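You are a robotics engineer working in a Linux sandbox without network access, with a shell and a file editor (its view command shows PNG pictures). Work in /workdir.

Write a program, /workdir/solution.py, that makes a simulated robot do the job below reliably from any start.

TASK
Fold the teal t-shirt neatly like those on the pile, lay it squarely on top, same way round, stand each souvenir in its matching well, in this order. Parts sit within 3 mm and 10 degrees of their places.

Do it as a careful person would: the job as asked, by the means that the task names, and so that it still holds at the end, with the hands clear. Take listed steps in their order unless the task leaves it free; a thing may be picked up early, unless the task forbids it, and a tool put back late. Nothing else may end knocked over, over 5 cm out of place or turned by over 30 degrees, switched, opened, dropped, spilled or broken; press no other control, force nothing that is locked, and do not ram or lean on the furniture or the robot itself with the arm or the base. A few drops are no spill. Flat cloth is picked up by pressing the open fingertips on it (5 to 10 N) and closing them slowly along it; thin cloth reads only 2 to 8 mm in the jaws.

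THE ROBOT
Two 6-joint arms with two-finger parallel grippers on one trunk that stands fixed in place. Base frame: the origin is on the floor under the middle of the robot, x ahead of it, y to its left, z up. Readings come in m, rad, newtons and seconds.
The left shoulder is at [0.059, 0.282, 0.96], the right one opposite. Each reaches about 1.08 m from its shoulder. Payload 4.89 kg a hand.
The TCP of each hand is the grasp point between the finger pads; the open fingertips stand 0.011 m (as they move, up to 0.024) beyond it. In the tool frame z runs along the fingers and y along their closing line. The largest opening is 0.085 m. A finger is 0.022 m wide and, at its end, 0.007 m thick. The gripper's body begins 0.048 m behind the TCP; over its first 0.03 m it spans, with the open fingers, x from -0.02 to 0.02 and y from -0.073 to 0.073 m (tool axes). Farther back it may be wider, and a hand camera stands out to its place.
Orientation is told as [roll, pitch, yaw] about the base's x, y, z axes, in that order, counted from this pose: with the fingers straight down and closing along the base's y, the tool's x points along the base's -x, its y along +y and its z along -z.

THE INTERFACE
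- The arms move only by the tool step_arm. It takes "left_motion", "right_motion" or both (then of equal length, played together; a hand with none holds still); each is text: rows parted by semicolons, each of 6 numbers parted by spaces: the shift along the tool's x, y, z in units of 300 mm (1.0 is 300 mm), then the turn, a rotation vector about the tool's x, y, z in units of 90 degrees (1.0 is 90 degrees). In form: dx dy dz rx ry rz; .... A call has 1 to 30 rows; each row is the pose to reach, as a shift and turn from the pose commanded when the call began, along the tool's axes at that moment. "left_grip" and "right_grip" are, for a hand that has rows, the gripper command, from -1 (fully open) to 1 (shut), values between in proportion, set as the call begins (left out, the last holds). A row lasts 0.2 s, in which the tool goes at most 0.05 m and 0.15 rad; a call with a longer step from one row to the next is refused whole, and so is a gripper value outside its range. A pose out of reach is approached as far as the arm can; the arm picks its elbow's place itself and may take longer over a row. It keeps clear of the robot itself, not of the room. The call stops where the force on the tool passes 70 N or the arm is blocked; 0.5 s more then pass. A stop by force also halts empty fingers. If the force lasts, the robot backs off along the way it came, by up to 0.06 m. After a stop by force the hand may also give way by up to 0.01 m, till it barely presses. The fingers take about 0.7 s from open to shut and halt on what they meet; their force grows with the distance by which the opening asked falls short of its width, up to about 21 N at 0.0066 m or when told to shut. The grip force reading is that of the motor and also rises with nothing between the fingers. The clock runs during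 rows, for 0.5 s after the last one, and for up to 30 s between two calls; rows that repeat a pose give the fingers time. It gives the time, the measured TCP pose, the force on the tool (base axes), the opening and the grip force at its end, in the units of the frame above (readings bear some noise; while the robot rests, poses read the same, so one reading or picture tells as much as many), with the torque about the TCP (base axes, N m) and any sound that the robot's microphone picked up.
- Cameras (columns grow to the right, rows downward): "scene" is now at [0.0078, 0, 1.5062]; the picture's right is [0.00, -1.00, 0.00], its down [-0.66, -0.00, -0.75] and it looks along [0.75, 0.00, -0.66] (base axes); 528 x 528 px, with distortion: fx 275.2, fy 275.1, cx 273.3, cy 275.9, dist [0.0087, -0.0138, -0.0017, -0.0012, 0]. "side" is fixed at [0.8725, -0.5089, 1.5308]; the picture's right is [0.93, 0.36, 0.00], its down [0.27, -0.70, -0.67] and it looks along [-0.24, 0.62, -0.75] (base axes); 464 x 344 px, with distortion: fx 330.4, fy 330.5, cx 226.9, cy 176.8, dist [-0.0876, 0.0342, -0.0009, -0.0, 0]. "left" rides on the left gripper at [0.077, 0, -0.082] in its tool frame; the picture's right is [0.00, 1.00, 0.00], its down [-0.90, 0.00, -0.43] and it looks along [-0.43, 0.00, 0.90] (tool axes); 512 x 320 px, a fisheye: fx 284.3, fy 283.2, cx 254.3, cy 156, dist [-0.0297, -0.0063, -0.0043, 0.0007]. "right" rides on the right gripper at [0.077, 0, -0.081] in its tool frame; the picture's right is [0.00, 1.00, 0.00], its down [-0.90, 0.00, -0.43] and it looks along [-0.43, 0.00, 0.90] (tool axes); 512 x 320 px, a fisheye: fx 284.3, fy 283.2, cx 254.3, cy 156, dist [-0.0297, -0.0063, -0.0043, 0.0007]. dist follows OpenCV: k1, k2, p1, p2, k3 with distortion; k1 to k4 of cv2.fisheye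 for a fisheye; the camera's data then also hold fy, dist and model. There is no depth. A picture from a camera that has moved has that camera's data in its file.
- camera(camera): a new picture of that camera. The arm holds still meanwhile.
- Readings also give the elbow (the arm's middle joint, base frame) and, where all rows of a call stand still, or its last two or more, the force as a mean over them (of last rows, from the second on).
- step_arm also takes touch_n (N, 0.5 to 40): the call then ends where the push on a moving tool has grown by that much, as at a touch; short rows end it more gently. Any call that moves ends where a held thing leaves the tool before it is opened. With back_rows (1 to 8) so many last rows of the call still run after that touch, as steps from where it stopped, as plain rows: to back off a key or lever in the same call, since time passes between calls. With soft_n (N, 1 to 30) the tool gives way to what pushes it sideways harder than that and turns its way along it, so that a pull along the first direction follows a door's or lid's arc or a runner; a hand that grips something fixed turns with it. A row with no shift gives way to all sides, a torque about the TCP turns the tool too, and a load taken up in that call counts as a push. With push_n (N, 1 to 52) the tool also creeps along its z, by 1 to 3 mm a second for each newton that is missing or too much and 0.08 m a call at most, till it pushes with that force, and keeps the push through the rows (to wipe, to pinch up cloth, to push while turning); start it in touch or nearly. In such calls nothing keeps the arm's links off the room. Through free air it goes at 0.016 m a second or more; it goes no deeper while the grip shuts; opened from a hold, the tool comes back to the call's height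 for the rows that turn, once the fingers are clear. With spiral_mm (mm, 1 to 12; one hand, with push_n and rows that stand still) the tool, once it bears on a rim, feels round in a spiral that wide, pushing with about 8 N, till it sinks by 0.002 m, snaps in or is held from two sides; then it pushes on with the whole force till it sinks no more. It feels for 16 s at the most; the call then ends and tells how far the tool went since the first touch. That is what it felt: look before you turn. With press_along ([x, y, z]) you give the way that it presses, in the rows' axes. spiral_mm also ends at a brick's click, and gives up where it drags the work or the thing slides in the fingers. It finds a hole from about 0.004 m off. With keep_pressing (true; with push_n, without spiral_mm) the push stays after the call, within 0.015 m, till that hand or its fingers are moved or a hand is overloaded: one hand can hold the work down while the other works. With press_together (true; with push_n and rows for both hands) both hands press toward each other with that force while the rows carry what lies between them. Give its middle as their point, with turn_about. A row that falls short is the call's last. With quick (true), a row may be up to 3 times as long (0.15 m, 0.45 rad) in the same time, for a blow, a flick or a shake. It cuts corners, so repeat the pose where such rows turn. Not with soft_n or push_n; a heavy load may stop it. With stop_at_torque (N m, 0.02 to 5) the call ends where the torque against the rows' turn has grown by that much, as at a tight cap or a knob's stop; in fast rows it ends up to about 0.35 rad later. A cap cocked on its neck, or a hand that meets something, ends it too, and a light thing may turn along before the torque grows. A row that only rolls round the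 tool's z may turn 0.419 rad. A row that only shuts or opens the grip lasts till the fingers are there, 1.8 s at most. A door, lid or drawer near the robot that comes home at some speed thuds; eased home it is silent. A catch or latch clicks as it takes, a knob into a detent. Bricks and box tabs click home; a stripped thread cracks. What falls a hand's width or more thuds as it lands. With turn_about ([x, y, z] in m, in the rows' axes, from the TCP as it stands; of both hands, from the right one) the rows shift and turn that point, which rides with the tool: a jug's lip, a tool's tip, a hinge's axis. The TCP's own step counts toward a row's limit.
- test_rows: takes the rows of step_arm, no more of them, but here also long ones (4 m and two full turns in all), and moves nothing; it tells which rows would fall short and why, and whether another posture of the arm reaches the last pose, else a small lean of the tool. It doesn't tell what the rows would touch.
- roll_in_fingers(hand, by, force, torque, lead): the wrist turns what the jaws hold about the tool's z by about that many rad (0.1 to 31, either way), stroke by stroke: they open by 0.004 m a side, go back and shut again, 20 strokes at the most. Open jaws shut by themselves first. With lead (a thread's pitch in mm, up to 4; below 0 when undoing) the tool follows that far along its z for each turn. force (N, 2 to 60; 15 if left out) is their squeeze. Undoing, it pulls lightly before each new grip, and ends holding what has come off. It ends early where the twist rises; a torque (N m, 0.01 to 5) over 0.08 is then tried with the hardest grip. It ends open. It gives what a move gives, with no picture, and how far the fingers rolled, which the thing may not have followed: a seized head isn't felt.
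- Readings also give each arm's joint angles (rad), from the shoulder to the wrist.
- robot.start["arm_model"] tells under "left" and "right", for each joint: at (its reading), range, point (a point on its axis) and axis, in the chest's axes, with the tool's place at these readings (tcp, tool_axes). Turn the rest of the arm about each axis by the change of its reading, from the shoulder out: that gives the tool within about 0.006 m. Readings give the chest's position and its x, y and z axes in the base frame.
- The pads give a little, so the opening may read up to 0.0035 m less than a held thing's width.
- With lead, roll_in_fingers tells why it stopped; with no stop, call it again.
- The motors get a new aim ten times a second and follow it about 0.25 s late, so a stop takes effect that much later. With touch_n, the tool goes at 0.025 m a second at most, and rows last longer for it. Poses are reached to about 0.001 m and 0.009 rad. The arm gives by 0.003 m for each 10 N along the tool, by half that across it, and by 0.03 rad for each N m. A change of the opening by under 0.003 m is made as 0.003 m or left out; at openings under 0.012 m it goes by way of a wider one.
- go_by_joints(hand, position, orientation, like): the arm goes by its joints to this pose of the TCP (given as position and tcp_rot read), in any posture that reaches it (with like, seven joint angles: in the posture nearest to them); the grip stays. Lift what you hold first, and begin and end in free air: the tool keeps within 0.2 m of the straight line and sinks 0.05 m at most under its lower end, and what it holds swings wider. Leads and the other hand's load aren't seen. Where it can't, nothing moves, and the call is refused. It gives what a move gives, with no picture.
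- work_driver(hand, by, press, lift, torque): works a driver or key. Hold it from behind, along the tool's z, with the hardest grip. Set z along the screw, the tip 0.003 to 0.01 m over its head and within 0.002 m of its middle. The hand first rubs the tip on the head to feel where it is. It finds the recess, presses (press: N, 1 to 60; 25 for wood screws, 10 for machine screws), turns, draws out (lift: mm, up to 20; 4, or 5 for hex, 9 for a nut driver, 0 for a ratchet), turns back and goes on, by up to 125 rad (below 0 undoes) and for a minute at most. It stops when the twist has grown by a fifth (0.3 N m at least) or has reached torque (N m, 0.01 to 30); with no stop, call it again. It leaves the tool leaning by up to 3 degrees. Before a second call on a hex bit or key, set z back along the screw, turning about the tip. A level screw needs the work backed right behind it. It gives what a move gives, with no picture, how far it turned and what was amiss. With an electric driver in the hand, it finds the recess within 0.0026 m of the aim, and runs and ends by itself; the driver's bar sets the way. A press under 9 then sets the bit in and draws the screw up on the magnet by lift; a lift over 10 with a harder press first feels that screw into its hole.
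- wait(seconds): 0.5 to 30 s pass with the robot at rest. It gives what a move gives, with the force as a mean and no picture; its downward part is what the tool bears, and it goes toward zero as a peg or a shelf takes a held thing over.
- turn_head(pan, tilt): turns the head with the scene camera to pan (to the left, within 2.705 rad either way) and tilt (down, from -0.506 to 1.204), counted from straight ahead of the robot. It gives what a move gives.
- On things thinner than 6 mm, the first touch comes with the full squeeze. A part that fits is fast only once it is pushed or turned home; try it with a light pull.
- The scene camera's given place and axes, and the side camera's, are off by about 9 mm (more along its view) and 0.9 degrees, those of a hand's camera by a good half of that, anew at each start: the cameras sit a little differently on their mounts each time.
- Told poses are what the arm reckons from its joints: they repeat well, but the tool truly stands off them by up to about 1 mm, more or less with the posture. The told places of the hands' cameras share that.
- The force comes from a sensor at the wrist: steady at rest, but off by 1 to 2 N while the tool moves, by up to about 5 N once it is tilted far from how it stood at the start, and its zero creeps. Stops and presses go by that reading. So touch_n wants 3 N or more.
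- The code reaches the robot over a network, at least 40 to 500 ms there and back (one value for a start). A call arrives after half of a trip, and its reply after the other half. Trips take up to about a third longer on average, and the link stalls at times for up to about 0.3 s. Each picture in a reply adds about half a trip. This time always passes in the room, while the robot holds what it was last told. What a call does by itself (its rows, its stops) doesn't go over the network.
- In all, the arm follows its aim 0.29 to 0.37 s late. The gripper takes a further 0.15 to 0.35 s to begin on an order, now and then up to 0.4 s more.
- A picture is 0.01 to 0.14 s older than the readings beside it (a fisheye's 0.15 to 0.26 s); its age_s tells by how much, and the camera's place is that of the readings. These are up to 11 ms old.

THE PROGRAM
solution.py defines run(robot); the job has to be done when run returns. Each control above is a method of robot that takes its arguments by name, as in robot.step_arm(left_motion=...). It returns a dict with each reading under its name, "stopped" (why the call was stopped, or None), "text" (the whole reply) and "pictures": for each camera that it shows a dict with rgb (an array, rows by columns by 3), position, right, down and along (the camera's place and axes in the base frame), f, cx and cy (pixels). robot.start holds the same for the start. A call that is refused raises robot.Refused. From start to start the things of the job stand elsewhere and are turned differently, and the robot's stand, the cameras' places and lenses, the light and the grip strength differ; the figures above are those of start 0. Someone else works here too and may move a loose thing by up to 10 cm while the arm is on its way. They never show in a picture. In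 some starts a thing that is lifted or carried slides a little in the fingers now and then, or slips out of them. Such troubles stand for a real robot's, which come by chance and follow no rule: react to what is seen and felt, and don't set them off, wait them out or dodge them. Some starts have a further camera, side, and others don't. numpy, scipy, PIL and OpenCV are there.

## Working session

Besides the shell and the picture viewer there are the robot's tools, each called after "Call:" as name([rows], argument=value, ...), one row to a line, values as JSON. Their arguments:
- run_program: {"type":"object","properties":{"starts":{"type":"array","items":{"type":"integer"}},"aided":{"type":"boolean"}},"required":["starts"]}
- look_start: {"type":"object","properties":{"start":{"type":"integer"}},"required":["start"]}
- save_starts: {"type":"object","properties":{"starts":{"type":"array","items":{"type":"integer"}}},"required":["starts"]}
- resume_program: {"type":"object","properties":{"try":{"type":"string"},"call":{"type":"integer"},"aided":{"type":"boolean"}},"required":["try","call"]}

Start 0 reads:
t: 0.0
left_position: [0.5346, 0.2801, 1.096]
left_tcp_rot: [0.0, 0.0, 0.0]
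left_force: [0.0, 0.0, 0.0]
left_ft_torque: [0.0, 0.0, 0.0]
left_grip_width: 0.0852
left_gripper_force: 0.1
left_joint angles: [0.012, -0.03, 0.0, 1.721, 1.689, 1.571, 0.012]
left_elbow: [0.0468, 0.4129, 1.3851]
right_position: [0.5468, -0.1251, 1.0978]
right_tcp_rot: [0.002, 0.0, -0.002]
right_force: [0.0, 0.0, 0.0]
right_ft_torque: [0.0, 0.0, 0.0]
right_grip_width: 0.0852
right_gripper_force: 0.1
right_joint angles: [0.307, 0.148, 0.0, 1.525, 1.674, 1.569, 0.309]
right_elbow: [0.118, -0.3941, 1.3799]
chest position: [0.0, -0.0, 0.9602]
chest axes: [[1.0, 0.0, 0.0], [0.0, 1.0, 0.0], [0.0, 0.0, 1.0]]
head pan, tilt: [0.0, 0.719]
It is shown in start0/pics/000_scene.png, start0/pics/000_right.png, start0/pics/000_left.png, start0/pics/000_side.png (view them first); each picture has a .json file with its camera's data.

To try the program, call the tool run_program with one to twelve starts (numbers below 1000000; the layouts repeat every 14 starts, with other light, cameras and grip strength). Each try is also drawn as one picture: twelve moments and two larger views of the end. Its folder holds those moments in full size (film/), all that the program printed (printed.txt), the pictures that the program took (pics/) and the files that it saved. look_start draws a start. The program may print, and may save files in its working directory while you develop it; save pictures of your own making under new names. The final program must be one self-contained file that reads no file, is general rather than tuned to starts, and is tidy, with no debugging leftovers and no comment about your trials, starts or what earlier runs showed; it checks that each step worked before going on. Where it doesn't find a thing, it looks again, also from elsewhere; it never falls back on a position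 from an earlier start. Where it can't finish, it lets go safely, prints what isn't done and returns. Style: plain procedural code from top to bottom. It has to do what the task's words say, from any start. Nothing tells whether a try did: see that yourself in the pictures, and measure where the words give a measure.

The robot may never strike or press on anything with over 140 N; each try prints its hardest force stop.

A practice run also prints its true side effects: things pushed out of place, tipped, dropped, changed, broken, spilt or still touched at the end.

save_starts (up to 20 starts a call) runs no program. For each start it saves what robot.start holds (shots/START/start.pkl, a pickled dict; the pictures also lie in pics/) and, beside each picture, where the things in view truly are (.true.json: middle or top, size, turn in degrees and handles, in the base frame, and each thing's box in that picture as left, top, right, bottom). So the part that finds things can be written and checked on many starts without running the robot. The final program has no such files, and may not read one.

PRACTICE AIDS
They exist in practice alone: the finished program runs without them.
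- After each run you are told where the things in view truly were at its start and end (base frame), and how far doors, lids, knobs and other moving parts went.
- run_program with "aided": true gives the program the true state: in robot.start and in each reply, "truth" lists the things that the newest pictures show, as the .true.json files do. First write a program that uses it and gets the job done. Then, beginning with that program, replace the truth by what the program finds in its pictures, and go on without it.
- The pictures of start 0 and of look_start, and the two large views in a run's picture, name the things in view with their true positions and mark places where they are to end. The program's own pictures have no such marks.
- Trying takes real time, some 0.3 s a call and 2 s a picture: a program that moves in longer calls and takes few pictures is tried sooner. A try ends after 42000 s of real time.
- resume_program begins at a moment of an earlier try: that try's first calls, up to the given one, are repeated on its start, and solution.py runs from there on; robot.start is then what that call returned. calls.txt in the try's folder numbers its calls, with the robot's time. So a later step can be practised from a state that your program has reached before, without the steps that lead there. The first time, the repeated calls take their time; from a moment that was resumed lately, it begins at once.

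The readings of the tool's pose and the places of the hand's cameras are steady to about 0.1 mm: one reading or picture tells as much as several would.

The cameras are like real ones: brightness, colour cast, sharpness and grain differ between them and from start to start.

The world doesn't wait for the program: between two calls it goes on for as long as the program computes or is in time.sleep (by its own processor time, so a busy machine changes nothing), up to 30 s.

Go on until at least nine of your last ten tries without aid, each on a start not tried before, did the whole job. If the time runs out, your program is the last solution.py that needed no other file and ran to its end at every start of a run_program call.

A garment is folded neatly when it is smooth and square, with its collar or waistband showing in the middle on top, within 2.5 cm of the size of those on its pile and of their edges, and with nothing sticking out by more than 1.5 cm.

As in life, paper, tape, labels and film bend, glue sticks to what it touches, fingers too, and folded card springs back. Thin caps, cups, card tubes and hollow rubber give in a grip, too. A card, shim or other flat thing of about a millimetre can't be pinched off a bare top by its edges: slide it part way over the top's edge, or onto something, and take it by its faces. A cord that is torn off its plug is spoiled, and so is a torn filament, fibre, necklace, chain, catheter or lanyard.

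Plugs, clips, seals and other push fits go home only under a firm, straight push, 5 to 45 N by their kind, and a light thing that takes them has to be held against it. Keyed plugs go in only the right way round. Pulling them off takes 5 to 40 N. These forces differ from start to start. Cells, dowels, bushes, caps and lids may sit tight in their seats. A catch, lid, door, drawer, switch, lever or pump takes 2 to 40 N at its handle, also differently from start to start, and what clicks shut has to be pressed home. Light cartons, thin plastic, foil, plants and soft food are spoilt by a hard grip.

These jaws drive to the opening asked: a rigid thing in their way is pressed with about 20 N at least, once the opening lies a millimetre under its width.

```bash
cd /workdir; ls -laR . | head -50; for f in start0/pics/*.json; do echo $f; cat $f; echo; done; nproc; python3 --version
```

```text
.:
total 16
drwxr-xr-x  4 agent agent 4096 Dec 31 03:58 .
drwxr-xr-x 22 root  root  4096 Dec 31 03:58 ..
drwxr-xr-x  2 agent agent 4096 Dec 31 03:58 pics
drwxr-xr-x  3 agent agent 4096 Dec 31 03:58 start0

./pics:
total 8
drwxr-xr-x 2 agent agent 4096 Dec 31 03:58 .
drwxr-xr-x 4 agent agent 4096 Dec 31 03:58 ..

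./start0:
total 12
drwxr-xr-x 3 agent agent 4096 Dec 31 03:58 .
drwxr-xr-x 4 agent agent 4096 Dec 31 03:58 ..
drwxr-xr-x 2 agent agent 4096 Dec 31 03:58 pics

./start0/pics:
total 1048
drwxr-xr-x 2 agent agent   4096 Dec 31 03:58 .
drwxr-xr-x 3 agent agent   4096 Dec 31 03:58 ..
-rw-r--r-- 1 agent agent    273 Jan  1  1970 000_left.json
-rw-r--r-- 1 agent agent 184671 Jan  1  1970 000_left.png
-rw-r--r-- 1 agent agent    271 Jan  1  1970 000_right.json
-rw-r--r-- 1 agent agent 233487 Jan  1  1970 000_right.png
-rw-r--r-- 1 agent agent    272 Jan  1  1970 000_scene.json
-rw-r--r-- 1 agent agent 391601 Jan  1  1970 000_scene.png
-rw-r--r-- 1 agent agent    275 Jan  1  1970 000_side.json
-rw-r--r-- 1 agent agent 228533 Jan  1  1970 000_side.png
start0/pics/000_left.json
{"position": [0.4576, 0.2796, 1.177], "right": [-0.0001, 1.0, -0.0005], "down": [0.9035, 0.0004, 0.4286], "along": [0.4286, -0.0004, -0.9035], "f": 284.3, "cx": 254.3, "cy": 156.0, "fy": 283.2, "dist": [-0.0297, -0.0063, -0.0043, 0.0007], "model": "fisheye", "age_s": 0.23}
start0/pics/000_right.json
{"position": [0.4698, -0.1252, 1.1801], "right": [0.0024, 1.0, 0.002], "down": [0.9035, -0.003, 0.4287], "along": [0.4287, 0.0007, -0.9035], "f": 284.3, "cx": 254.3, "cy": 156.0, "fy": 283.2, "dist": [-0.0297, -0.0063, -0.0043, 0.0007], "model": "fisheye", "age_s": 0.22}
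start0/pics/000_scene.json
{"position": [0.0078, 0.0, 1.5062], "right": [0.0001, -1.0, 0.0], "down": [-0.6584, -0.0001, -0.7527], "along": [0.7527, 0.0001, -0.6584], "f": 275.2, "cx": 273.3, "cy": 275.9, "fy": 275.1, "dist": [0.0087, -0.0138, -0.0017, -0.0012, 0], "model": "radial", "age_s": 0.037}
start0/pics/000_side.json
{"position": [0.8725, -0.5089, 1.5308], "right": [0.9346, 0.3558, 0.0], "down": [0.2656, -0.6977, -0.6654], "along": [-0.2367, 0.6218, -0.7465], "f": 330.4, "cx": 226.9, "cy": 176.8, "fy": 330.5, "dist": [-0.0876, 0.0342, -0.0009, -0.0, 0], "model": "radial", "age_s": 0.075}
2
Python 3.13.15
```

View /workdir/start0/pics/000_scene.png

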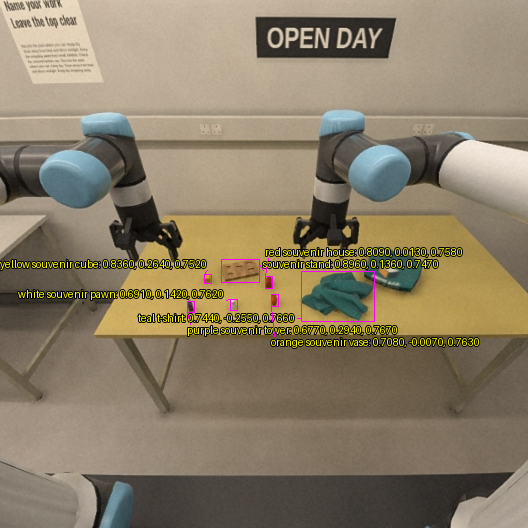

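View /workdir/start0/pics/000_right.png

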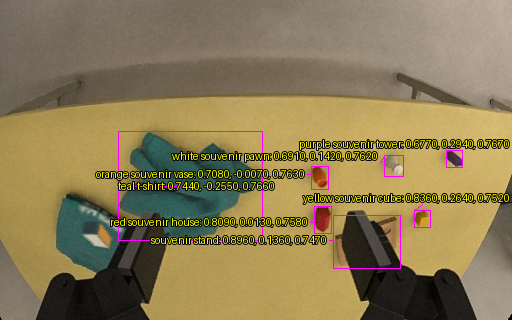

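View /workdir/start0/pics/000_left.png

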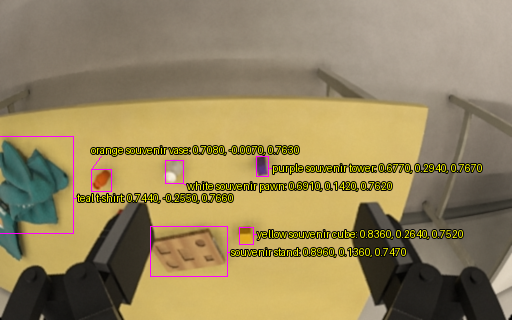

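View /workdir/start0/pics/000_side.png

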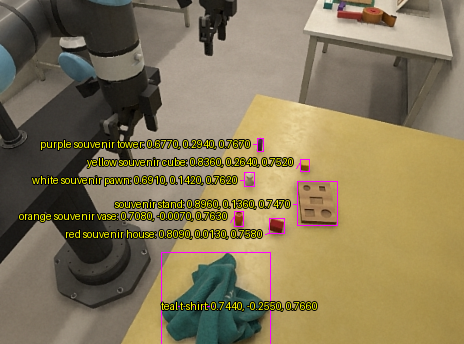

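Call:
save_starts(starts=[0,1,2,3,4,5,6,7,8,9,10,11,12,13])

```text
shots/0: start.pkl, pics/000_scene.true.json, pics/000_right.true.json, pics/000_left.true.json, pics/000_side.true.json
shots/1: start.pkl, pics/000_scene.true.json, pics/000_right.true.json, pics/000_left.true.json, pics/000_side.true.json
shots/2: start.pkl, pics/000_scene.true.json, pics/000_right.true.json, pics/000_left.true.json, pics/000_side.true.json
shots/3: start.pkl, pics/000_scene.true.json, pics/000_right.true.json, pics/000_left.true.json, pics/000_side.true.json
shots/4: start.pkl, pics/000_scene.true.json, pics/000_right.true.json, pics/000_left.true.json, pics/000_side.true.json
shots/5: start.pkl, pics/000_scene.true.json, pics/000_right.true.json, pics/000_left.true.json, pics/000_side.true.json
shots/6: start.pkl, pics/000_scene.true.json, pics/000_right.true.json, pics/000_left.true.json, pics/000_side.true.json
shots/7: start.pkl, pics/000_scene.true.json, pics/000_right.true.json, pics/000_left.true.json, pics/000_side.true.json
shots/8: start.pkl, pics/000_scene.true.json, pics/000_right.true.json, pics/000_left.true.json, pics/000_side.true.json
shots/9: start.pkl, pics/000_scene.true.json, pics/000_right.true.json, pics/000_left.true.json, pics/000_side.true.json
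shots/10: start.pkl, pics/000_scene.true.json, pics/000_right.true.json, pics/000_left.true.json, pics/000_side.true.json
shots/11: start.pkl, pics/000_scene.true.json, pics/000_right.true.json, pics/000_left.true.json, pics/000_side.true.json
shots/12: start.pkl, pics/000_scene.true.json, pics/000_right.true.json, pics/000_left.true.json, pics/000_side.true.json
shots/13: start.pkl, pics/000_scene.true.json, pics/000_right.true.json, pics/000_left.true.json, pics/000_side.true.json
```

```bash
cd /workdir; ls shots/0 shots/0/pics; cat shots/0/pics/000_scene.true.json; echo; python3 -c "
import pickle
d=pickle.load(open('shots/0/start.pkl','rb'))
for k,v in d.items():
    if k=='pictures':
        for c,p in v.items():
            print(c,{a:(b if a!='rgb' else b.shape) for a,b in p.items()})
    else: print(k,repr(v)[:3000])
"; pip list 2>/dev/null; free -g
```

```text
shots/0:
pics
start.pkl

shots/0/pics:
000_left.json
000_left.png
000_left.true.json
000_right.json
000_right.png
000_right.true.json
000_scene.json
000_scene.png
000_scene.true.json
000_side.json
000_side.png
000_side.true.json
{"time_s": 0.0, "things": [{"name": "teal t-shirt", "centre": [0.744, -0.255, 0.766], "corners": [[0.715, -0.109, 0.748], [0.624, -0.303, 0.745], [0.766, -0.387, 0.77], [0.855, -0.208, 0.743]], "top_z": 0.82, "own_corners": [[0.692, -0.284, 0.746], [0.713, -0.235, 0.742], [0.758, -0.288, 0.741], [0.727, -0.11, 0.747]], "lies_open": 0.2, "neck": [0.78, -0.213, 0.742], "box": [301, 271, 374, 321]}, {"name": "souvenir stand", "centre": [0.896, 0.136, 0.747], "size": [0.096, 0.144, 0.014], "yaw": -163.0, "tilt": 0, "foot_top_z": [0.74, 0.754], "box": [221, 259, 259, 282]}, {"name": "white souvenir pawn", "centre": [0.691, 0.142, 0.762], "size": [0.028, 0.028, 0.044], "yaw": -91.0, "tilt":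 0, "foot_top_z": [0.74, 0.784], "box": [230, 299, 237, 310]}, {"name": "yellow souvenir cube", "centre": [0.836, 0.264, 0.752], "size": [0.025, 0.025, 0.025], "yaw": 6.0, "tilt": 0, "foot_top_z": [0.74, 0.765], "box": [204, 274, 211, 283]}, {"name": "red souvenir house", "centre": [0.809, 0.013, 0.758], "size": [0.036, 0.024, 0.036], "yaw": -1.0, "tilt": 0, "foot_top_z": [0.74, 0.776], "box": [265, 276, 272, 288]}, {"name": "purple souvenir tower", "centre": [0.677, 0.294, 0.767], "size": [0.016, 0.016, 0.054], "yaw": 101.0, "tilt": 0, "foot_top_z": [0.74, 0.794], "box": [187, 301, 194, 312]}, {"name": "orange souvenir vase", "centre": [0.708, -0.007, 0.763], "size": [0.026, 0.026, 0.046], "yaw": 61.0, "tilt": 0, "foot_top_z": [0.74, 0.786], "box": [271, 294, 278, 306]}]}
stopped None
text 't: 0.0\nleft_position: [0.5346, 0.2801, 1.096]\nleft_tcp_rot: [0.0, 0.0, 0.0]\nleft_force: [0.0, 0.0, 0.0]\nleft_ft_torque: [0.0, 0.0, 0.0]\nleft_grip_width: 0.0852\nleft_gripper_force: 0.1\nleft_joint angles: [0.012, -0.03, 0.0, 1.721, 1.689, 1.571, 0.012]\nleft_elbow: [0.0468, 0.4129, 1.3851]\nright_position: [0.5468, -0.1251, 1.0978]\nright_tcp_rot: [0.002, 0.0, -0.002]\nright_force: [0.0, 0.0, 0.0]\nright_ft_torque: [0.0, 0.0, 0.0]\nright_grip_width: 0.0852\nright_gripper_force: 0.1\nright_joint angles: [0.307, 0.148, 0.0, 1.525, 1.674, 1.569, 0.309]\nright_elbow: [0.118, -0.3941, 1.3799]\nchest position: [0.0, -0.0, 0.9602]\nchest axes: [[1.0, 0.0, 0.0], [0.0, 1.0, 0.0], [0.0, 0.0, 1.0]]\nhead pan, tilt: [0.0, 0.719]'
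t 0.0
left_position [0.5346, 0.2801, 1.096]
left_tcp_rot [0.0, 0.0, 0.0]
left_force [0.0, 0.0, 0.0]
left_ft_torque [0.0, 0.0, 0.0]
left_grip_width 0.0852
left_gripper_force 0.1
left_joint angles [0.012, -0.03, 0.0, 1.721, 1.689, 1.571, 0.012]
left_elbow [0.0468, 0.4129, 1.3851]
right_position [0.5468, -0.1251, 1.0978]
right_tcp_rot [0.002, 0.0, -0.002]
right_force [0.0, 0.0, 0.0]
right_ft_torque [0.0, 0.0, 0.0]
right_grip_width 0.0852
right_gripper_force 0.1
right_joint angles [0.307, 0.148, 0.0, 1.525, 1.674, 1.569, 0.309]
right_elbow [0.118, -0.3941, 1.3799]
chest position [0.0, -0.0, 0.9602]
chest axes [[1.0, 0.0, 0.0], [0.0, 1.0, 0.0], [0.0, 0.0, 1.0]]
head pan, tilt [0.0, 0.719]
scene {'position': array([0.0078, 0.    , 1.5062]), 'right': array([ 1.e-04, -1.e+00,  0.e+00]), 'down': array([-6.584e-01, -1.000e-04, -7.527e-01]), 'along': array([ 7.527e-01,  1.000e-04, -6.584e-01]), 'f': 275.2, 'cx': 273.3, 'cy': 275.9, 'fy': 275.1, 'dist': array([ 0.0087, -0.0138, -0.0017, -0.0012,  0.    ]), 'model': 'radial', 'age_s': 0.037, 'rgb': (528, 528, 3)}
right {'position': array([ 0.4698, -0.1252,  1.1801]), 'right': array([0.0024, 1.    , 0.002 ]), 'down': array([ 0.9035, -0.003 ,  0.4287]), 'along': array([ 4.287e-01,  7.000e-04, -9.035e-01]), 'f': 284.3, 'cx': 254.3, 'cy': 156.0, 'fy': 283.2, 'dist': array([-0.0297, -0.0063, -0.0043,  0.0007]), 'model': 'fisheye', 'age_s': 0.22, 'rgb': (320, 512, 3)}
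left {'position': array([0.4576, 0.2796, 1.177 ]), 'right': array([-1.e-04,  1.e+00, -5.e-04]), 'down': array([9.035e-01, 4.000e-04, 4.286e-01]), 'along': array([ 4.286e-01, -4.000e-04, -9.035e-01]), 'f': 284.3, 'cx': 254.3, 'cy': 156.0, 'fy': 283.2, 'dist': array([-0.0297, -0.0063, -0.0043,  0.0007]), 'model': 'fisheye', 'age_s': 0.23, 'rgb': (320, 512, 3)}
side {'position': array([ 0.8725, -0.5089,  1.5308]), 'right': array([0.9346, 0.3558, 0.    ]), 'down': array([ 0.2656, -0.6977, -0.6654]), 'along': array([-0.2367,  0.6218, -0.7465]), 'f': 330.4, 'cx': 226.9, 'cy': 176.8, 'fy': 330.5, 'dist': array([-0.0876,  0.0342, -0.0009, -0.    ,  0.    ]), 'model': 'radial', 'age_s': 0.075, 'rgb': (344, 464, 3)}
arm_model {'left': {'at': [0.01152, -0.03019, 0.0, 1.72037, 1.68983, 1.56992, 0.01152], 'range': [[-2.96706, 2.96706], [-1.65806, 1.95477], [0.0, 0.0], [0.03491, 2.86234], [-1.15192, 4.76475], [-2.96706, 2.96706], [-3.05433, 3.05433]], 'point': [[0.06, 0.42, 0.0], [0.0584, 0.282, 0.0], [0.0584, 0.282, 0.0], [0.0471, 0.4131, 0.4248], [0.4363, 0.4087, 0.3781], [0.4348, 0.2817, 0.3781], [0.5348, 0.2805, 0.278]], 'axis': [[0.0, 0.0, -1.0], [0.0115, 0.9999, 0.0], [0.0, 0.0, 0.0], [0.0115, 0.9999, 0.0], [-0.0115, -0.9999, 0.0], [0.9999, -0.0115, -0.0005], [0.0005, 0.0008, 1.0]], 'slides': [False, False, False, False, False, False, False], 'tcp': [0.5347, 0.2803, 0.136], 'tool_axes': [[-1.0, 0.0, 0.0005], [0.0, 1.0, -0.0008], [-0.0005, -0.0008, -1.0]]}, 'right': {'at': [0.30631, 0.14905, 0.0, 1.52507, 1.67464, 1.5694, 0.30892], 'range': [[-2.96706, 2.96706], [-1.65806, 1.95477], [0.0, 0.0], [0.03491, 2.86234], [-1.15192, 4.76475], [-2.96706, 2.96706], [-3.05433, 3.05433]], 'point': [[0.06, -0.42, 0.0], [0.0184, -0.2884, 0.0], [0.0184, -0.2884, 0.0], [0.118, -0.3943, 0.4203],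 [0.4898, -0.2767, 0.3799], [0.4515, -0.1556, 0.3799], [0.5469, -0.1253, 0.2799]], 'axis': [[0.0, 0.0, 1.0], [-0.3015, 0.9535, 0.0], [0.0, 0.0, 0.0], [-0.3015, 0.9535, 0.0], [0.3015, -0.9535, 0.0], [-0.9535, -0.3015, -0.0005], [0.0001, 0.0015, -1.0]], 'slides': [False, False, False, False, False, False, False], 'tcp': [0.5469, -0.1251, 0.1379], 'tool_axes': [[-1.0, 0.0026, 0.0], [0.0026, 1.0, 0.0015], [0.0001, 0.0015, -1.0]]}}
               total        used        free      shared  buff/cache   available
Mem:               3           0           3           0           0           3
Swap:              0           0           0
```

```bash
cd /workdir; python3 -c "
import json,pickle
for s in range(14):
    d=json.load(open(f'shots/{s}/pics/000_scene.true.json'))
    st=pickle.load(open(f'shots/{s}/start.pkl','rb'))
    print('==',s, list(st['pictures']), st['left_position'], st['right_position'], st['chest position'], st['head pan, tilt'], st['pictures']['scene']['f'], st['pictures']['left']['f'])
    for t in d['things']:
        t=dict(t); t.pop('box')
        print('  ',*[f'{v}' if k=='name' else f'{k}={v}' for k,v in t.items()])
"; python3 -c "
import numpy, scipy, cv2, PIL; print(numpy.__version__, scipy.__version__, cv2.__version__, PIL.__version__)"; python3 -c "import matplotlib"; python3 -c "import mujoco"; python3 -c "import torch"; python3 -c "import sklearn"; which gcc g++ cc
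```

```text
== 0 ['scene', 'right', 'left', 'side'] [0.5346, 0.2801, 1.096] [0.5468, -0.1251, 1.0978] [0.0, -0.0, 0.9602] [0.0, 0.719] 275.2 284.3
   teal t-shirt centre=[0.744, -0.255, 0.766] corners=[[0.715, -0.109, 0.748], [0.624, -0.303, 0.745], [0.766, -0.387, 0.77], [0.855, -0.208, 0.743]] top_z=0.82 own_corners=[[0.692, -0.284, 0.746], [0.713, -0.235, 0.742], [0.758, -0.288, 0.741], [0.727, -0.11, 0.747]] lies_open=0.2 neck=[0.78, -0.213, 0.742]
   souvenir stand centre=[0.896, 0.136, 0.747] size=[0.096, 0.144, 0.014] yaw=-163.0 tilt=0 foot_top_z=[0.74, 0.754]
   white souvenir pawn centre=[0.691, 0.142, 0.762] size=[0.028, 0.028, 0.044] yaw=-91.0 tilt=0 foot_top_z=[0.74, 0.784]
   yellow souvenir cube centre=[0.836, 0.264, 0.752] size=[0.025, 0.025, 0.025] yaw=6.0 tilt=0 foot_top_z=[0.74, 0.765]
   red souvenir house centre=[0.809, 0.013, 0.758] size=[0.036, 0.024, 0.036] yaw=-1.0 tilt=0 foot_top_z=[0.74, 0.776]
   purple souvenir tower centre=[0.677, 0.294, 0.767] size=[0.016, 0.016, 0.054] yaw=101.0 tilt=0 foot_top_z=[0.74, 0.794]
   orange souvenir vase centre=[0.708, -0.007, 0.763] size=[0.026, 0.026, 0.046] yaw=61.0 tilt=0 foot_top_z=[0.74, 0.786]
== 1 ['scene', 'right', 'left', 'side'] [0.6668, 0.3319, 1.0654] [0.5442, -0.2407, 1.1014] [-0.0001, -0.0, 0.96] [-0.03, 0.724] 247.4 284.3
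   teal t-shirt centre=[0.861, -0.228, 0.766] corners=[[0.792, -0.096, 0.748], [0.758, -0.307, 0.745], [0.918, -0.349, 0.769], [0.953, -0.151, 0.743]] top_z=0.82 own_corners=[[0.818, -0.27, 0.746], [0.825, -0.217, 0.742], [0.882, -0.255, 0.741], [0.804, -0.094, 0.747]] lies_open=0.2 neck=[0.883, -0.177, 0.742]
   souvenir stand centre=[0.885, 0.235, 0.747] size=[0.096, 0.144, 0.014] yaw=-54.0 tilt=0 foot_top_z=[0.74, 0.754]
   white souvenir pawn centre=[0.821, 0.095, 0.762] size=[0.028, 0.028, 0.044] yaw=174.0 tilt=0 foot_top_z=[0.74, 0.784]
   yellow souvenir cube centre=[0.729, 0.234, 0.752] size=[0.025, 0.025, 0.025] yaw=75.0 tilt=0 foot_top_z=[0.74, 0.765]
   red souvenir house centre=[1.028, -0.001, 0.758] size=[0.036, 0.024, 0.036] yaw=112.0 tilt=0 foot_top_z=[0.74, 0.776]
   purple souvenir tower centre=[0.764, -0.145, 0.767] size=[0.016, 0.016, 0.054] yaw=67.0 tilt=0 foot_top_z=[0.74, 0.794]
   orange souvenir vase centre=[0.749, -0.033, 0.763] size=[0.026, 0.026, 0.046] yaw=11.0 tilt=0 foot_top_z=[0.74, 0.786]
== 2 ['scene', 'right', 'left', 'side'] [0.5821, 0.1539, 1.0446] [0.5197, -0.3221, 1.0027] [-0.0, -0.0, 0.9601] [-0.187, 0.607] 277.3 284.3
   teal t-shirt centre=[0.873, -0.325, 0.766] corners=[[0.826, -0.183, 0.748], [0.76, -0.387, 0.745], [0.911, -0.453, 0.77], [0.977, -0.264, 0.743]] top_z=0.82 own_corners=[[0.825, -0.36, 0.746], [0.84, -0.308, 0.742], [0.891, -0.355, 0.741], [0.838, -0.183, 0.747]] lies_open=0.2 neck=[0.904, -0.278, 0.742]
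   souvenir stand centre=[0.934, 0.164, 0.747] size=[0.096, 0.144, 0.014] yaw=-143.0 tilt=0 foot_top_z=[0.74, 0.754]
   white souvenir pawn centre=[0.77, -0.024, 0.762] size=[0.028, 0.028, 0.044] yaw=-117.0 tilt=0 foot_top_z=[0.74, 0.784]
   yellow souvenir cube centre=[0.857, -0.127, 0.752] size=[0.025, 0.025, 0.025] yaw=142.0 tilt=0 foot_top_z=[0.74, 0.765]
   red souvenir house centre=[0.676, 0.246, 0.758] size=[0.036, 0.024, 0.036] yaw=-102.0 tilt=0 foot_top_z=[0.74, 0.776]
   purple souvenir tower centre=[0.791, 0.022, 0.767] size=[0.016, 0.016, 0.054] yaw=-4.0 tilt=0 foot_top_z=[0.74, 0.794]
   orange souvenir vase centre=[0.773, 0.111, 0.763] size=[0.026, 0.026, 0.046] yaw=-160.0 tilt=0 foot_top_z=[0.74, 0.786]
== 3 ['scene', 'right', 'left', 'side'] [0.556, 0.2117, 1.0798] [0.6394, -0.2094, 1.0869] [-0.0001, -0.0002, 0.96] [-0.176, 0.796] 285.4 284.3
   teal t-shirt centre=[0.753, -0.377, 0.766] corners=[[0.791, -0.232, 0.748], [0.624, -0.366, 0.745], [0.713, -0.505, 0.77], [0.873, -0.384, 0.743]] top_z=0.82 own_corners=[[0.693, -0.38, 0.746], [0.734, -0.345, 0.742], [0.75, -0.412, 0.741], [0.801, -0.239, 0.747]] lies_open=0.2 neck=[0.804, -0.355, 0.742]
   souvenir stand centre=[0.933, 0.16, 0.747] size=[0.096, 0.144, 0.014] yaw=-130.0 tilt=0 foot_top_z=[0.74, 0.754]
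   white souvenir pawn centre=[0.686, 0.164, 0.762] size=[0.028, 0.028, 0.044] yaw=-30.0 tilt=0 foot_top_z=[0.74, 0.784]
   yellow souvenir cube centre=[0.819, -0.02, 0.752] size=[0.025, 0.025, 0.025] yaw=137.0 tilt=0 foot_top_z=[0.74, 0.765]
   red souvenir house centre=[0.707, 0.067, 0.758] size=[0.036, 0.024, 0.036] yaw=-5.0 tilt=0 foot_top_z=[0.74, 0.776]
   purple souvenir tower centre=[0.745, 0.243, 0.767] size=[0.016, 0.016, 0.054] yaw=96.0 tilt=0 foot_top_z=[0.74, 0.794]
   orange souvenir vase centre=[0.723, -0.155, 0.763] size=[0.026, 0.026, 0.046] yaw=-95.0 tilt=0 foot_top_z=[0.74, 0.786]
== 4 ['scene', 'right', 'left', 'side'] [0.683, 0.2988, 1.0646] [0.5307, -0.1825, 1.0096] [0.0, 0.0001, 0.96] [-0.021, 0.784] 259.7 284.3
   teal t-shirt centre=[0.742, -0.218, 0.766] corners=[[0.743, -0.069, 0.748], [0.615, -0.24, 0.745], [0.735, -0.352, 0.77], [0.86, -0.195, 0.743]] top_z=0.82 own_corners=[[0.685, -0.236, 0.746], [0.716, -0.192, 0.742], [0.748, -0.253, 0.741], [0.755, -0.073, 0.747]] lies_open=0.2 neck=[0.786, -0.184, 0.742]
   souvenir stand centre=[0.774, 0.062, 0.747] size=[0.096, 0.144, 0.014] yaw=11.0 tilt=0 foot_top_z=[0.74, 0.754]
   white souvenir pawn centre=[0.856, 0.294, 0.762] size=[0.028, 0.028, 0.044] yaw=96.0 tilt=0 foot_top_z=[0.74, 0.784]
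   yellow souvenir cube centre=[0.687, 0.196, 0.752] size=[0.025, 0.025, 0.025] yaw=-104.0 tilt=0 foot_top_z=[0.74, 0.765]
   red souvenir house centre=[0.925, 0.181, 0.758] size=[0.036, 0.024, 0.036] yaw=-4.0 tilt=0 foot_top_z=[0.74, 0.776]
   purple souvenir tower centre=[0.923, -0.034, 0.767] size=[0.016, 0.016, 0.054] yaw=-161.0 tilt=0 foot_top_z=[0.74, 0.794]
   orange souvenir vase centre=[0.614, 0.033, 0.763] size=[0.026, 0.026, 0.046] yaw=38.0 tilt=0 foot_top_z=[0.74, 0.786]
== 5 ['scene', 'right', 'left', 'side'] [0.5193, 0.2115, 1.0515] [0.5569, -0.2353, 1.0639] [-0.0002, 0.0001, 0.96] [-0.084, 0.756] 254.6 284.3
   teal t-shirt centre=[0.836, -0.254, 0.766] corners=[[0.835, -0.105, 0.748], [0.709, -0.278, 0.745], [0.832, -0.388, 0.77], [0.954, -0.229, 0.743]] top_z=0.82 own_corners=[[0.779, -0.273, 0.746], [0.809, -0.228, 0.742], [0.843, -0.288, 0.741], [0.846, -0.109, 0.747]] lies_open=0.21 neck=[0.879, -0.219, 0.742]
   souvenir stand centre=[0.927, 0.188, 0.747] size=[0.096, 0.144, 0.014] yaw=-145.0 tilt=0 foot_top_z=[0.74, 0.754]
   white souvenir pawn centre=[0.689, 0.013, 0.762] size=[0.028, 0.028, 0.044] yaw=-130.0 tilt=0 foot_top_z=[0.74, 0.784]
   yellow souvenir cube centre=[0.709, 0.223, 0.752] size=[0.025, 0.025, 0.025] yaw=115.0 tilt=0 foot_top_z=[0.74, 0.765]
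   red souvenir house centre=[0.786, 0.151, 0.758] size=[0.036, 0.024, 0.036] yaw=-64.0 tilt=0 foot_top_z=[0.74, 0.776]
   purple souvenir tower centre=[0.72, 0.13, 0.767] size=[0.016, 0.016, 0.054] yaw=-17.0 tilt=0 foot_top_z=[0.74, 0.794]
   orange souvenir vase centre=[0.65, 0.092, 0.763] size=[0.026, 0.026, 0.046] yaw=89.0 tilt=0 foot_top_z=[0.74, 0.786]
== 6 ['scene', 'right', 'left', 'side'] [0.5957, 0.304, 1.0106] [0.5356, -0.1648, 1.098] [0.0001, 0.0001, 0.96] [0.079, 0.684] 239.8 284.3
   teal t-shirt centre=[0.754, -0.257, 0.766] corners=[[0.683, -0.126, 0.748], [0.654, -0.338, 0.745], [0.814, -0.377, 0.77], [0.846, -0.179, 0.743]] top_z=0.82 own_corners=[[0.713, -0.301, 0.746], [0.719, -0.247, 0.742], [0.777, -0.284, 0.741], [0.695, -0.124, 0.747]] lies_open=0.2 neck=[0.776, -0.206, 0.742]
   souvenir stand centre=[0.897, 0.117, 0.747] size=[0.096, 0.144, 0.014] yaw=65.0 tilt=0 foot_top_z=[0.74, 0.754]
   white souvenir pawn centre=[0.736, 0.244, 0.762] size=[0.028, 0.028, 0.044] yaw=-51.0 tilt=0 foot_top_z=[0.74, 0.784]
   yellow souvenir cube centre=[0.808, 0.228, 0.752] size=[0.025, 0.025, 0.025] yaw=91.0 tilt=0 foot_top_z=[0.74, 0.765]
   red souvenir house centre=[0.641, 0.013, 0.758] size=[0.036, 0.024, 0.036] yaw=-78.0 tilt=0 foot_top_z=[0.74, 0.776]
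   purple souvenir tower centre=[0.657, 0.287, 0.767] size=[0.016, 0.016, 0.054] yaw=-132.0 tilt=0 foot_top_z=[0.74, 0.794]
   orange souvenir vase centre=[0.642, 0.14, 0.763] size=[0.026, 0.026, 0.046] yaw=129.0 tilt=0 foot_top_z=[0.74, 0.786]
== 7 ['scene', 'right', 'left', 'side'] [0.5092, 0.2344, 1.0887] [0.6069, -0.2416, 1.056] [-0.0001, 0.0001, 0.9601] [-0.028, 0.833] 290.6 284.3
   teal t-shirt centre=[0.835, -0.301, 0.766] corners=[[0.793, -0.157, 0.748], [0.72, -0.359, 0.745], [0.868, -0.431, 0.77], [0.941, -0.244, 0.743]] top_z=0.82 own_corners=[[0.785, -0.334, 0.746], [0.802, -0.283, 0.742], [0.851, -0.332, 0.741], [0.805, -0.158, 0.747]] lies_open=0.2 neck=[0.867, -0.255, 0.742]
   souvenir stand centre=[0.894, 0.064, 0.747] size=[0.096, 0.144, 0.014] yaw=99.0 tilt=0 foot_top_z=[0.74, 0.754]
   white souvenir pawn centre=[0.864, -0.193, 0.762] size=[0.028, 0.028, 0.044] yaw=-167.0 tilt=0 foot_top_z=[0.74, 0.784]
   yellow souvenir cube centre=[0.727, 0.041, 0.752] size=[0.025, 0.025, 0.025] yaw=64.0 tilt=0 foot_top_z=[0.74, 0.765]
   red souvenir house centre=[0.684, 0.149, 0.758] size=[0.036, 0.024, 0.036] yaw=-83.0 tilt=0 foot_top_z=[0.74, 0.776]
   purple souvenir tower centre=[0.738, 0.204, 0.767] size=[0.016, 0.016, 0.054] yaw=44.0 tilt=0 foot_top_z=[0.74, 0.794]
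   orange souvenir vase centre=[0.753, -0.107, 0.763] size=[0.026, 0.026, 0.046] yaw=-84.0 tilt=0 foot_top_z=[0.74, 0.786]
== 8 ['scene', 'right', 'left', 'side'] [0.6646, 0.2964, 1.0265] [0.6735, -0.2811, 1.053] [0.0, 0.0, 0.9601] [-0.065, 0.761] 268.3 284.3
   teal t-shirt centre=[0.85, -0.216, 0.766] corners=[[0.79, -0.079, 0.748], [0.743, -0.288, 0.745], [0.899, -0.341, 0.77], [0.948, -0.147, 0.743]] top_z=0.82 own_corners=[[0.805, -0.255, 0.746], [0.815, -0.202, 0.742], [0.87, -0.245, 0.741], [0.803, -0.078, 0.747]] lies_open=0.2 neck=[0.876, -0.167, 0.742]
   souvenir stand centre=[0.823, 0.086, 0.747] size=[0.096, 0.144, 0.014] yaw=-4.0 tilt=0 foot_top_z=[0.74, 0.754]
   white souvenir pawn centre=[0.82, 0.266, 0.762] size=[0.028, 0.028, 0.044] yaw=59.0 tilt=0 foot_top_z=[0.74, 0.784]
   yellow souvenir cube centre=[0.883, 0.304, 0.752] size=[0.025, 0.025, 0.025] yaw=54.0 tilt=0 foot_top_z=[0.74, 0.765]
   red souvenir house centre=[0.711, 0.308, 0.758] size=[0.036, 0.024, 0.036] yaw=-83.0 tilt=0 foot_top_z=[0.74, 0.776]
   purple souvenir tower centre=[0.64, 0.168, 0.767] size=[0.016, 0.016, 0.054] yaw=102.0 tilt=0 foot_top_z=[0.74, 0.794]
   orange souvenir vase centre=[0.636, 0.23, 0.763] size=[0.026, 0.026, 0.046] yaw=82.0 tilt=0 foot_top_z=[0.74, 0.786]
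   folded teal t-shirt centre=[0.745, -0.529, 0.771] size=[0.215, 0.244, 0.021] yaw=-77.0 tilt=0 foot_top_z=[0.761, 0.781]
   folded teal t-shirt centre=[0.758, -0.528, 0.75] size=[0.215, 0.244, 0.021] yaw=-80.0 tilt=0 foot_top_z=[0.738, 0.762]
== 9 ['scene', 'right', 'left', 'side'] [0.629, 0.3694, 1.0731] [0.6287, -0.2316, 1.0463] [-0.0001, -0.0, 0.96] [-0.059, 0.606] 246.5 284.3
   teal t-shirt centre=[0.826, -0.127, 0.766] corners=[[0.876, 0.014, 0.748], [0.699, -0.106, 0.745], [0.776, -0.251, 0.77], [0.945, -0.144, 0.743]] top_z=0.82 own_corners=[[0.766, -0.125, 0.746], [0.81, -0.094, 0.742], [0.821, -0.162, 0.741], [0.886, 0.006, 0.747]] lies_open=0.2 neck=[0.879, -0.109, 0.742]
   souvenir stand centre=[0.845, 0.183, 0.747] size=[0.096, 0.144, 0.014] yaw=-108.0 tilt=0 foot_top_z=[0.74, 0.754]
   white souvenir pawn centre=[0.733, 0.337, 0.762] size=[0.028, 0.028, 0.044] yaw=-16.0 tilt=0 foot_top_z=[0.74, 0.784]
   yellow souvenir cube centre=[0.638, 0.005, 0.752] size=[0.025, 0.025, 0.025] yaw=-35.0 tilt=0 foot_top_z=[0.74, 0.765]
   red souvenir house centre=[0.721, 0.276, 0.758] size=[0.036, 0.024, 0.036] yaw=-120.0 tilt=0 foot_top_z=[0.74, 0.776]
   purple souvenir tower centre=[0.63, 0.242, 0.767] size=[0.016, 0.016, 0.054] yaw=35.0 tilt=0 foot_top_z=[0.74, 0.794]
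   orange souvenir vase centre=[0.826, 0.339, 0.763] size=[0.026, 0.026, 0.046] yaw=-170.0 tilt=0 foot_top_z=[0.74, 0.786]
   folded teal t-shirt centre=[0.854, -0.488, 0.771] size=[0.215, 0.244, 0.021] yaw=-58.0 tilt=0 foot_top_z=[0.761, 0.781]
== 10 ['scene', 'right', 'left', 'side'] [0.5397, 0.1531, 1.051] [0.607, -0.3446, 1.0058] [-0.0001, -0.0001, 0.9601] [-0.229, 0.92] 273.0 284.3
   teal t-shirt centre=[0.825, -0.372, 0.766] corners=[[0.829, -0.223, 0.748], [0.697, -0.391, 0.745], [0.815, -0.506, 0.77], [0.943, -0.352, 0.743]] top_z=0.82 own_corners=[[0.767, -0.389, 0.746], [0.799, -0.345, 0.742], [0.83, -0.407, 0.741], [0.841, -0.227, 0.747]] lies_open=0.2 neck=[0.869, -0.339, 0.742]
   souvenir stand centre=[0.869, 0.124, 0.747] size=[0.096, 0.144, 0.014] yaw=100.0 tilt=0 foot_top_z=[0.74, 0.754]
   white souvenir pawn centre=[0.857, -0.002, 0.762] size=[0.028, 0.028, 0.044] yaw=-74.0 tilt=0 foot_top_z=[0.74, 0.784]
   yellow souvenir cube centre=[0.611, -0.056, 0.752] size=[0.025, 0.025, 0.025] yaw=96.0 tilt=0 foot_top_z=[0.74, 0.765]
   red souvenir house centre=[0.747, 0.219, 0.758] size=[0.036, 0.024, 0.036] yaw=76.0 tilt=0 foot_top_z=[0.74, 0.776]
   purple souvenir tower centre=[0.666, 0.046, 0.767] size=[0.016, 0.016, 0.054] yaw=58.0 tilt=0 foot_top_z=[0.74, 0.794]
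   orange souvenir vase centre=[0.637, 0.136, 0.763] size=[0.026, 0.026, 0.046] yaw=144.0 tilt=0 foot_top_z=[0.74, 0.786]
== 11 ['scene', 'right', 'left', 'side'] [0.6048, 0.1574, 1.107] [0.6312, -0.441, 1.0557] [-0.0001, -0.0001, 0.9602] [-0.257, 0.764] 252.8 284.3
   teal t-shirt centre=[0.748, -0.418, 0.766] corners=[[0.776, -0.271, 0.748], [0.619, -0.417, 0.745], [0.719, -0.548, 0.77], [0.869, -0.415, 0.743]] top_z=0.82 own_corners=[[0.689, -0.425, 0.746], [0.727, -0.387, 0.742], [0.749, -0.453, 0.741], [0.787, -0.277, 0.747]] lies_open=0.21 neck=[0.798, -0.392, 0.742]
   souvenir stand centre=[0.858, -0.077, 0.747] size=[0.096, 0.144, 0.014] yaw=115.0 tilt=0 foot_top_z=[0.74, 0.754]
   white souvenir pawn centre=[0.664, 0.009, 0.762] size=[0.028, 0.028, 0.044] yaw=-45.0 tilt=0 foot_top_z=[0.74, 0.784]
   yellow souvenir cube centre=[1.024, 0.005, 0.752] size=[0.025, 0.025, 0.025] yaw=-155.0 tilt=0 foot_top_z=[0.74, 0.765]
   red souvenir house centre=[0.732, -0.113, 0.758] size=[0.036, 0.024, 0.036] yaw=-95.0 tilt=0 foot_top_z=[0.74, 0.776]
   purple souvenir tower centre=[0.612, -0.113, 0.767] size=[0.016, 0.016, 0.054] yaw=-46.0 tilt=0 foot_top_z=[0.74, 0.794]
   orange souvenir vase centre=[0.806, 0.099, 0.763] size=[0.026, 0.026, 0.046] yaw=23.0 tilt=0 foot_top_z=[0.74, 0.786]
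   folded teal t-shirt centre=[0.812, -0.707, 0.771] size=[0.215, 0.244, 0.021] yaw=-77.0 tilt=0 foot_top_z=[0.761, 0.781]
== 12 ['scene', 'right', 'left', 'side'] [0.5083, 0.2359, 1.0577] [0.5394, -0.152, 1.0451] [0.0002, 0.0, 0.96] [0.035, 0.871] 267.2 284.3
   teal t-shirt centre=[0.767, -0.253, 0.766] corners=[[0.736, -0.107, 0.748], [0.647, -0.302, 0.745], [0.789, -0.385, 0.77], [0.877, -0.205, 0.743]] top_z=0.82 own_corners=[[0.714, -0.283, 0.746], [0.735, -0.233, 0.742], [0.78, -0.285, 0.741], [0.748, -0.108, 0.747]] lies_open=0.2 neck=[0.802, -0.21, 0.742]
   souvenir stand centre=[0.92, 0.2, 0.747] size=[0.096, 0.144, 0.014] yaw=-39.0 tilt=0 foot_top_z=[0.74, 0.754]
   white souvenir pawn centre=[0.876, 0.046, 0.762] size=[0.028, 0.028, 0.044] yaw=-68.0 tilt=0 foot_top_z=[0.74, 0.784]
   yellow souvenir cube centre=[0.681, 0.136, 0.752] size=[0.025, 0.025, 0.025] yaw=-98.0 tilt=0 foot_top_z=[0.74, 0.765]
   red souvenir house centre=[0.647, 0.21, 0.758] size=[0.036, 0.024, 0.036] yaw=-144.0 tilt=0 foot_top_z=[0.74, 0.776]
   purple souvenir tower centre=[0.702, 0.182, 0.767] size=[0.016, 0.016, 0.054] yaw=-83.0 tilt=0 foot_top_z=[0.74, 0.794]
   orange souvenir vase centre=[0.755, 0.185, 0.763] size=[0.026, 0.026, 0.046] yaw=159.0 tilt=0 foot_top_z=[0.74, 0.786]
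== 13 ['scene', 'right', 'left', 'side'] [0.6633, 0.3338, 1.0936] [0.5971, -0.2037, 1.0378] [-0.0, 0.0001, 0.9599] [0.084, 0.581] 244.4 284.3
   teal t-shirt centre=[0.72, -0.195, 0.766] corners=[[0.691, -0.049, 0.748], [0.6, -0.243, 0.745], [0.742, -0.327, 0.769], [0.831, -0.148, 0.743]] top_z=0.82 own_corners=[[0.668, -0.224, 0.746], [0.689, -0.175, 0.742], [0.734, -0.228, 0.741], [0.703, -0.05, 0.747]] lies_open=0.2 neck=[0.756, -0.153, 0.742]
   souvenir stand centre=[0.918, 0.205, 0.747] size=[0.096, 0.144, 0.014] yaw=13.0 tilt=0 foot_top_z=[0.74, 0.754]
   white souvenir pawn centre=[0.794, 0.245, 0.762] size=[0.028, 0.028, 0.044] yaw=153.0 tilt=0 foot_top_z=[0.74, 0.784]
   yellow souvenir cube centre=[0.721, 0.106, 0.752] size=[0.025, 0.025, 0.025] yaw=10.0 tilt=0 foot_top_z=[0.74, 0.765]
   red souvenir house centre=[0.714, 0.003, 0.758] size=[0.036, 0.024, 0.036] yaw=-34.0 tilt=0 foot_top_z=[0.74, 0.776]
   purple souvenir tower centre=[0.788, 0.05, 0.767] size=[0.016, 0.016, 0.054] yaw=-107.0 tilt=0 foot_top_z=[0.74, 0.794]
   orange souvenir vase centre=[0.707, 0.22, 0.763] size=[0.026, 0.026, 0.046] yaw=45.0 tilt=0 foot_top_z=[0.74, 0.786]
2.3.5 1.16.1 4.12.0 12.3.0Traceback (most recent call last):
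  File "<string>", line 1, in <module>
    import matplotlib
ModuleNotFoundError: No module named 'matplotlib'
Traceback (most recent call last):
  File "<string>", line 1, in <module>
    import torch
ModuleNotFoundError: No module named 'torch'
Traceback (most recent call last):
  File "<string>", line 1, in <module>
    import sklearn
ModuleNotFoundError: No module named 'sklearn'
which: no gcc in (/usr/local/sbin:/usr/local/bin:/usr/sbin:/usr/bin:/sbin:/bin)
which: no g++ in (/usr/local/sbin:/usr/local/bin:/usr/sbin:/usr/bin:/sbin:/bin)
which: no cc in (/usr/local/sbin:/usr/local/bin:/usr/sbin:/usr/bin:/sbin:/bin)
```

```bash
cd /workdir; mkdir -p v; python3 -c "
import pickle, numpy as np, cv2
ims=[]
for s in range(14):
    st=pickle.load(open(f'shots/{s}/start.pkl','rb'))
    im=st['pictures']['scene']['rgb']
    im=im[170:400,40:500]
    im=im.copy(); cv2.putText(im,str(s),(5,20),0,0.7,(255,0,0),2)
    ims.append(im)
ims.append(ims[0]*0)
M=np.vstack([np.hstack(ims[i:i+3]) for i in range(0,15,3)])
cv2.imwrite('v/a.png',M[...,::-1])
"
```

```text
(no output)
```

View /workdir/v/a.png

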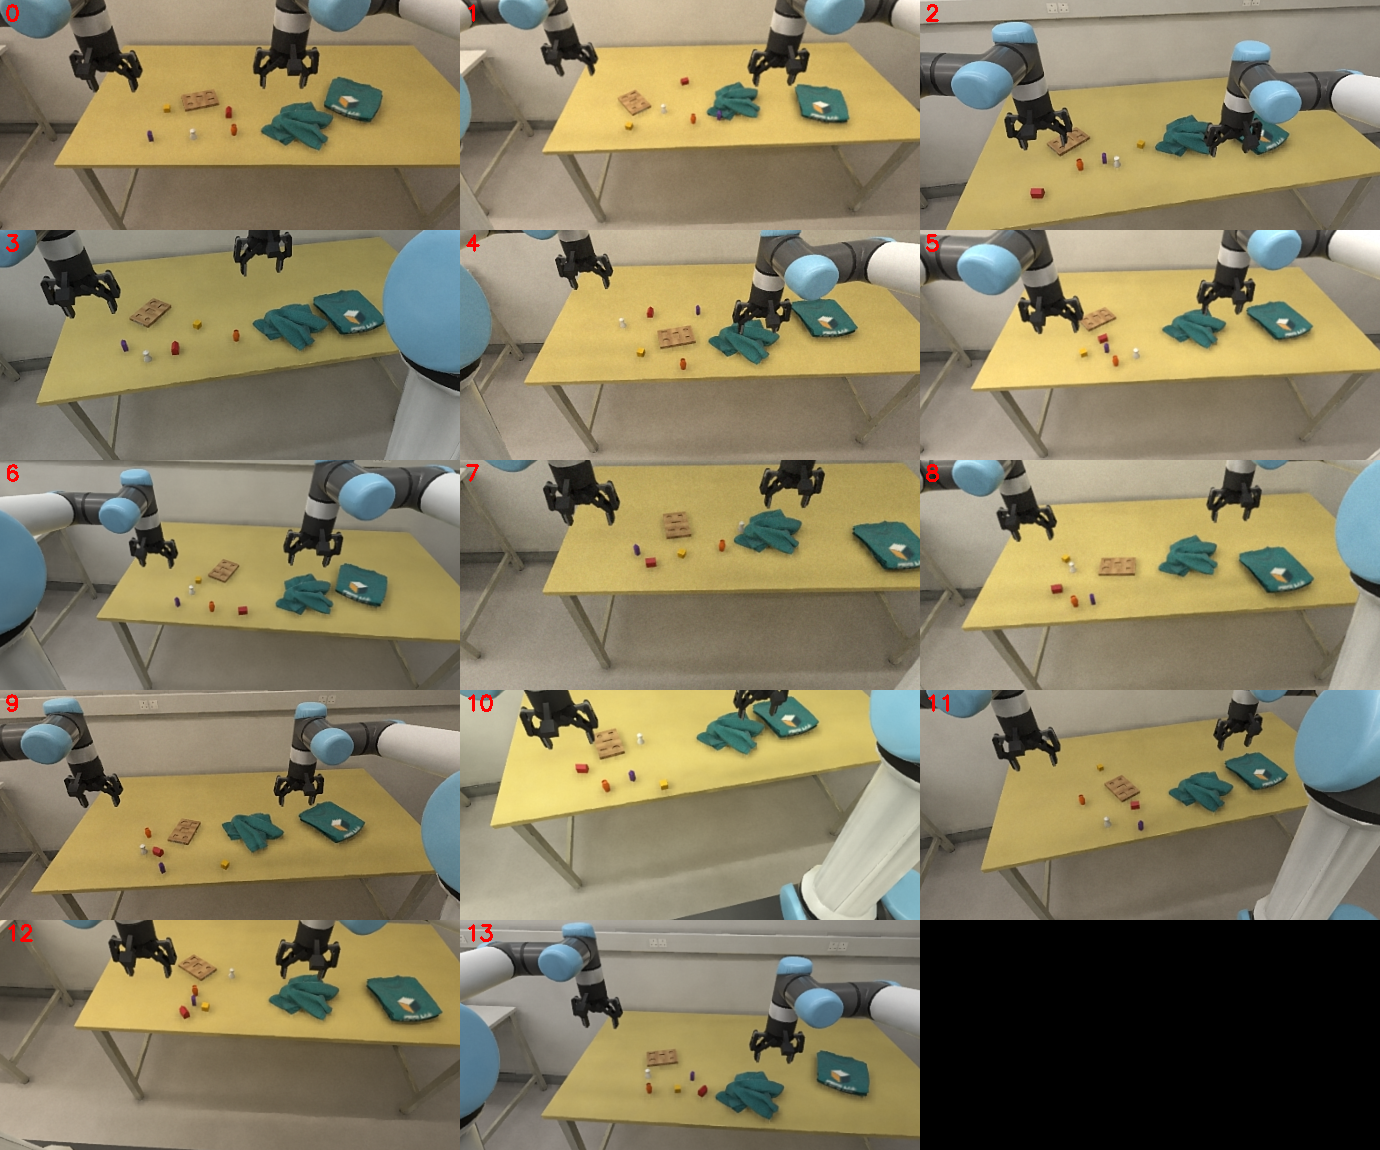

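Call:
look_start(start=8)

```text
t: 0.0
left_position: [0.6646, 0.2964, 1.0265]
left_tcp_rot: [0.0, 0.0, 0.001]
left_force: [0.0, 0.0, 0.0]
left_ft_torque: [0.0, 0.0, 0.0]
left_grip_width: 0.085
left_gripper_force: 0.2
left_joint angles: [-0.017, 0.293, 0.0, 1.531, 1.824, 1.571, -0.016]
left_elbow: [0.183, 0.415, 1.3671]
right_position: [0.6735, -0.2811, 1.053]
right_tcp_rot: [0.0, 0.0, 0.002]
right_force: [0.0, 0.0, 0.0]
right_ft_torque: [0.0, 0.0, 0.0]
right_grip_width: 0.085
right_gripper_force: 0.0
right_joint angles: [0.009, 0.307, 0.0, 1.443, 1.751, 1.571, 0.007]
right_elbow: [0.1889, -0.412, 1.3648]
chest position: [0.0, 0.0, 0.9601]
chest axes: [[1.0, 0.0, 0.0], [0.0, 1.0, 0.0], [0.0, 0.0, 1.0]]
head pan, tilt: [-0.065, 0.761]
pictures: runs/002_start8/pics/000_scene.png, runs/002_start8/pics/000_right.png, runs/002_start8/pics/000_left.png, runs/002_start8/pics/000_side.png
```

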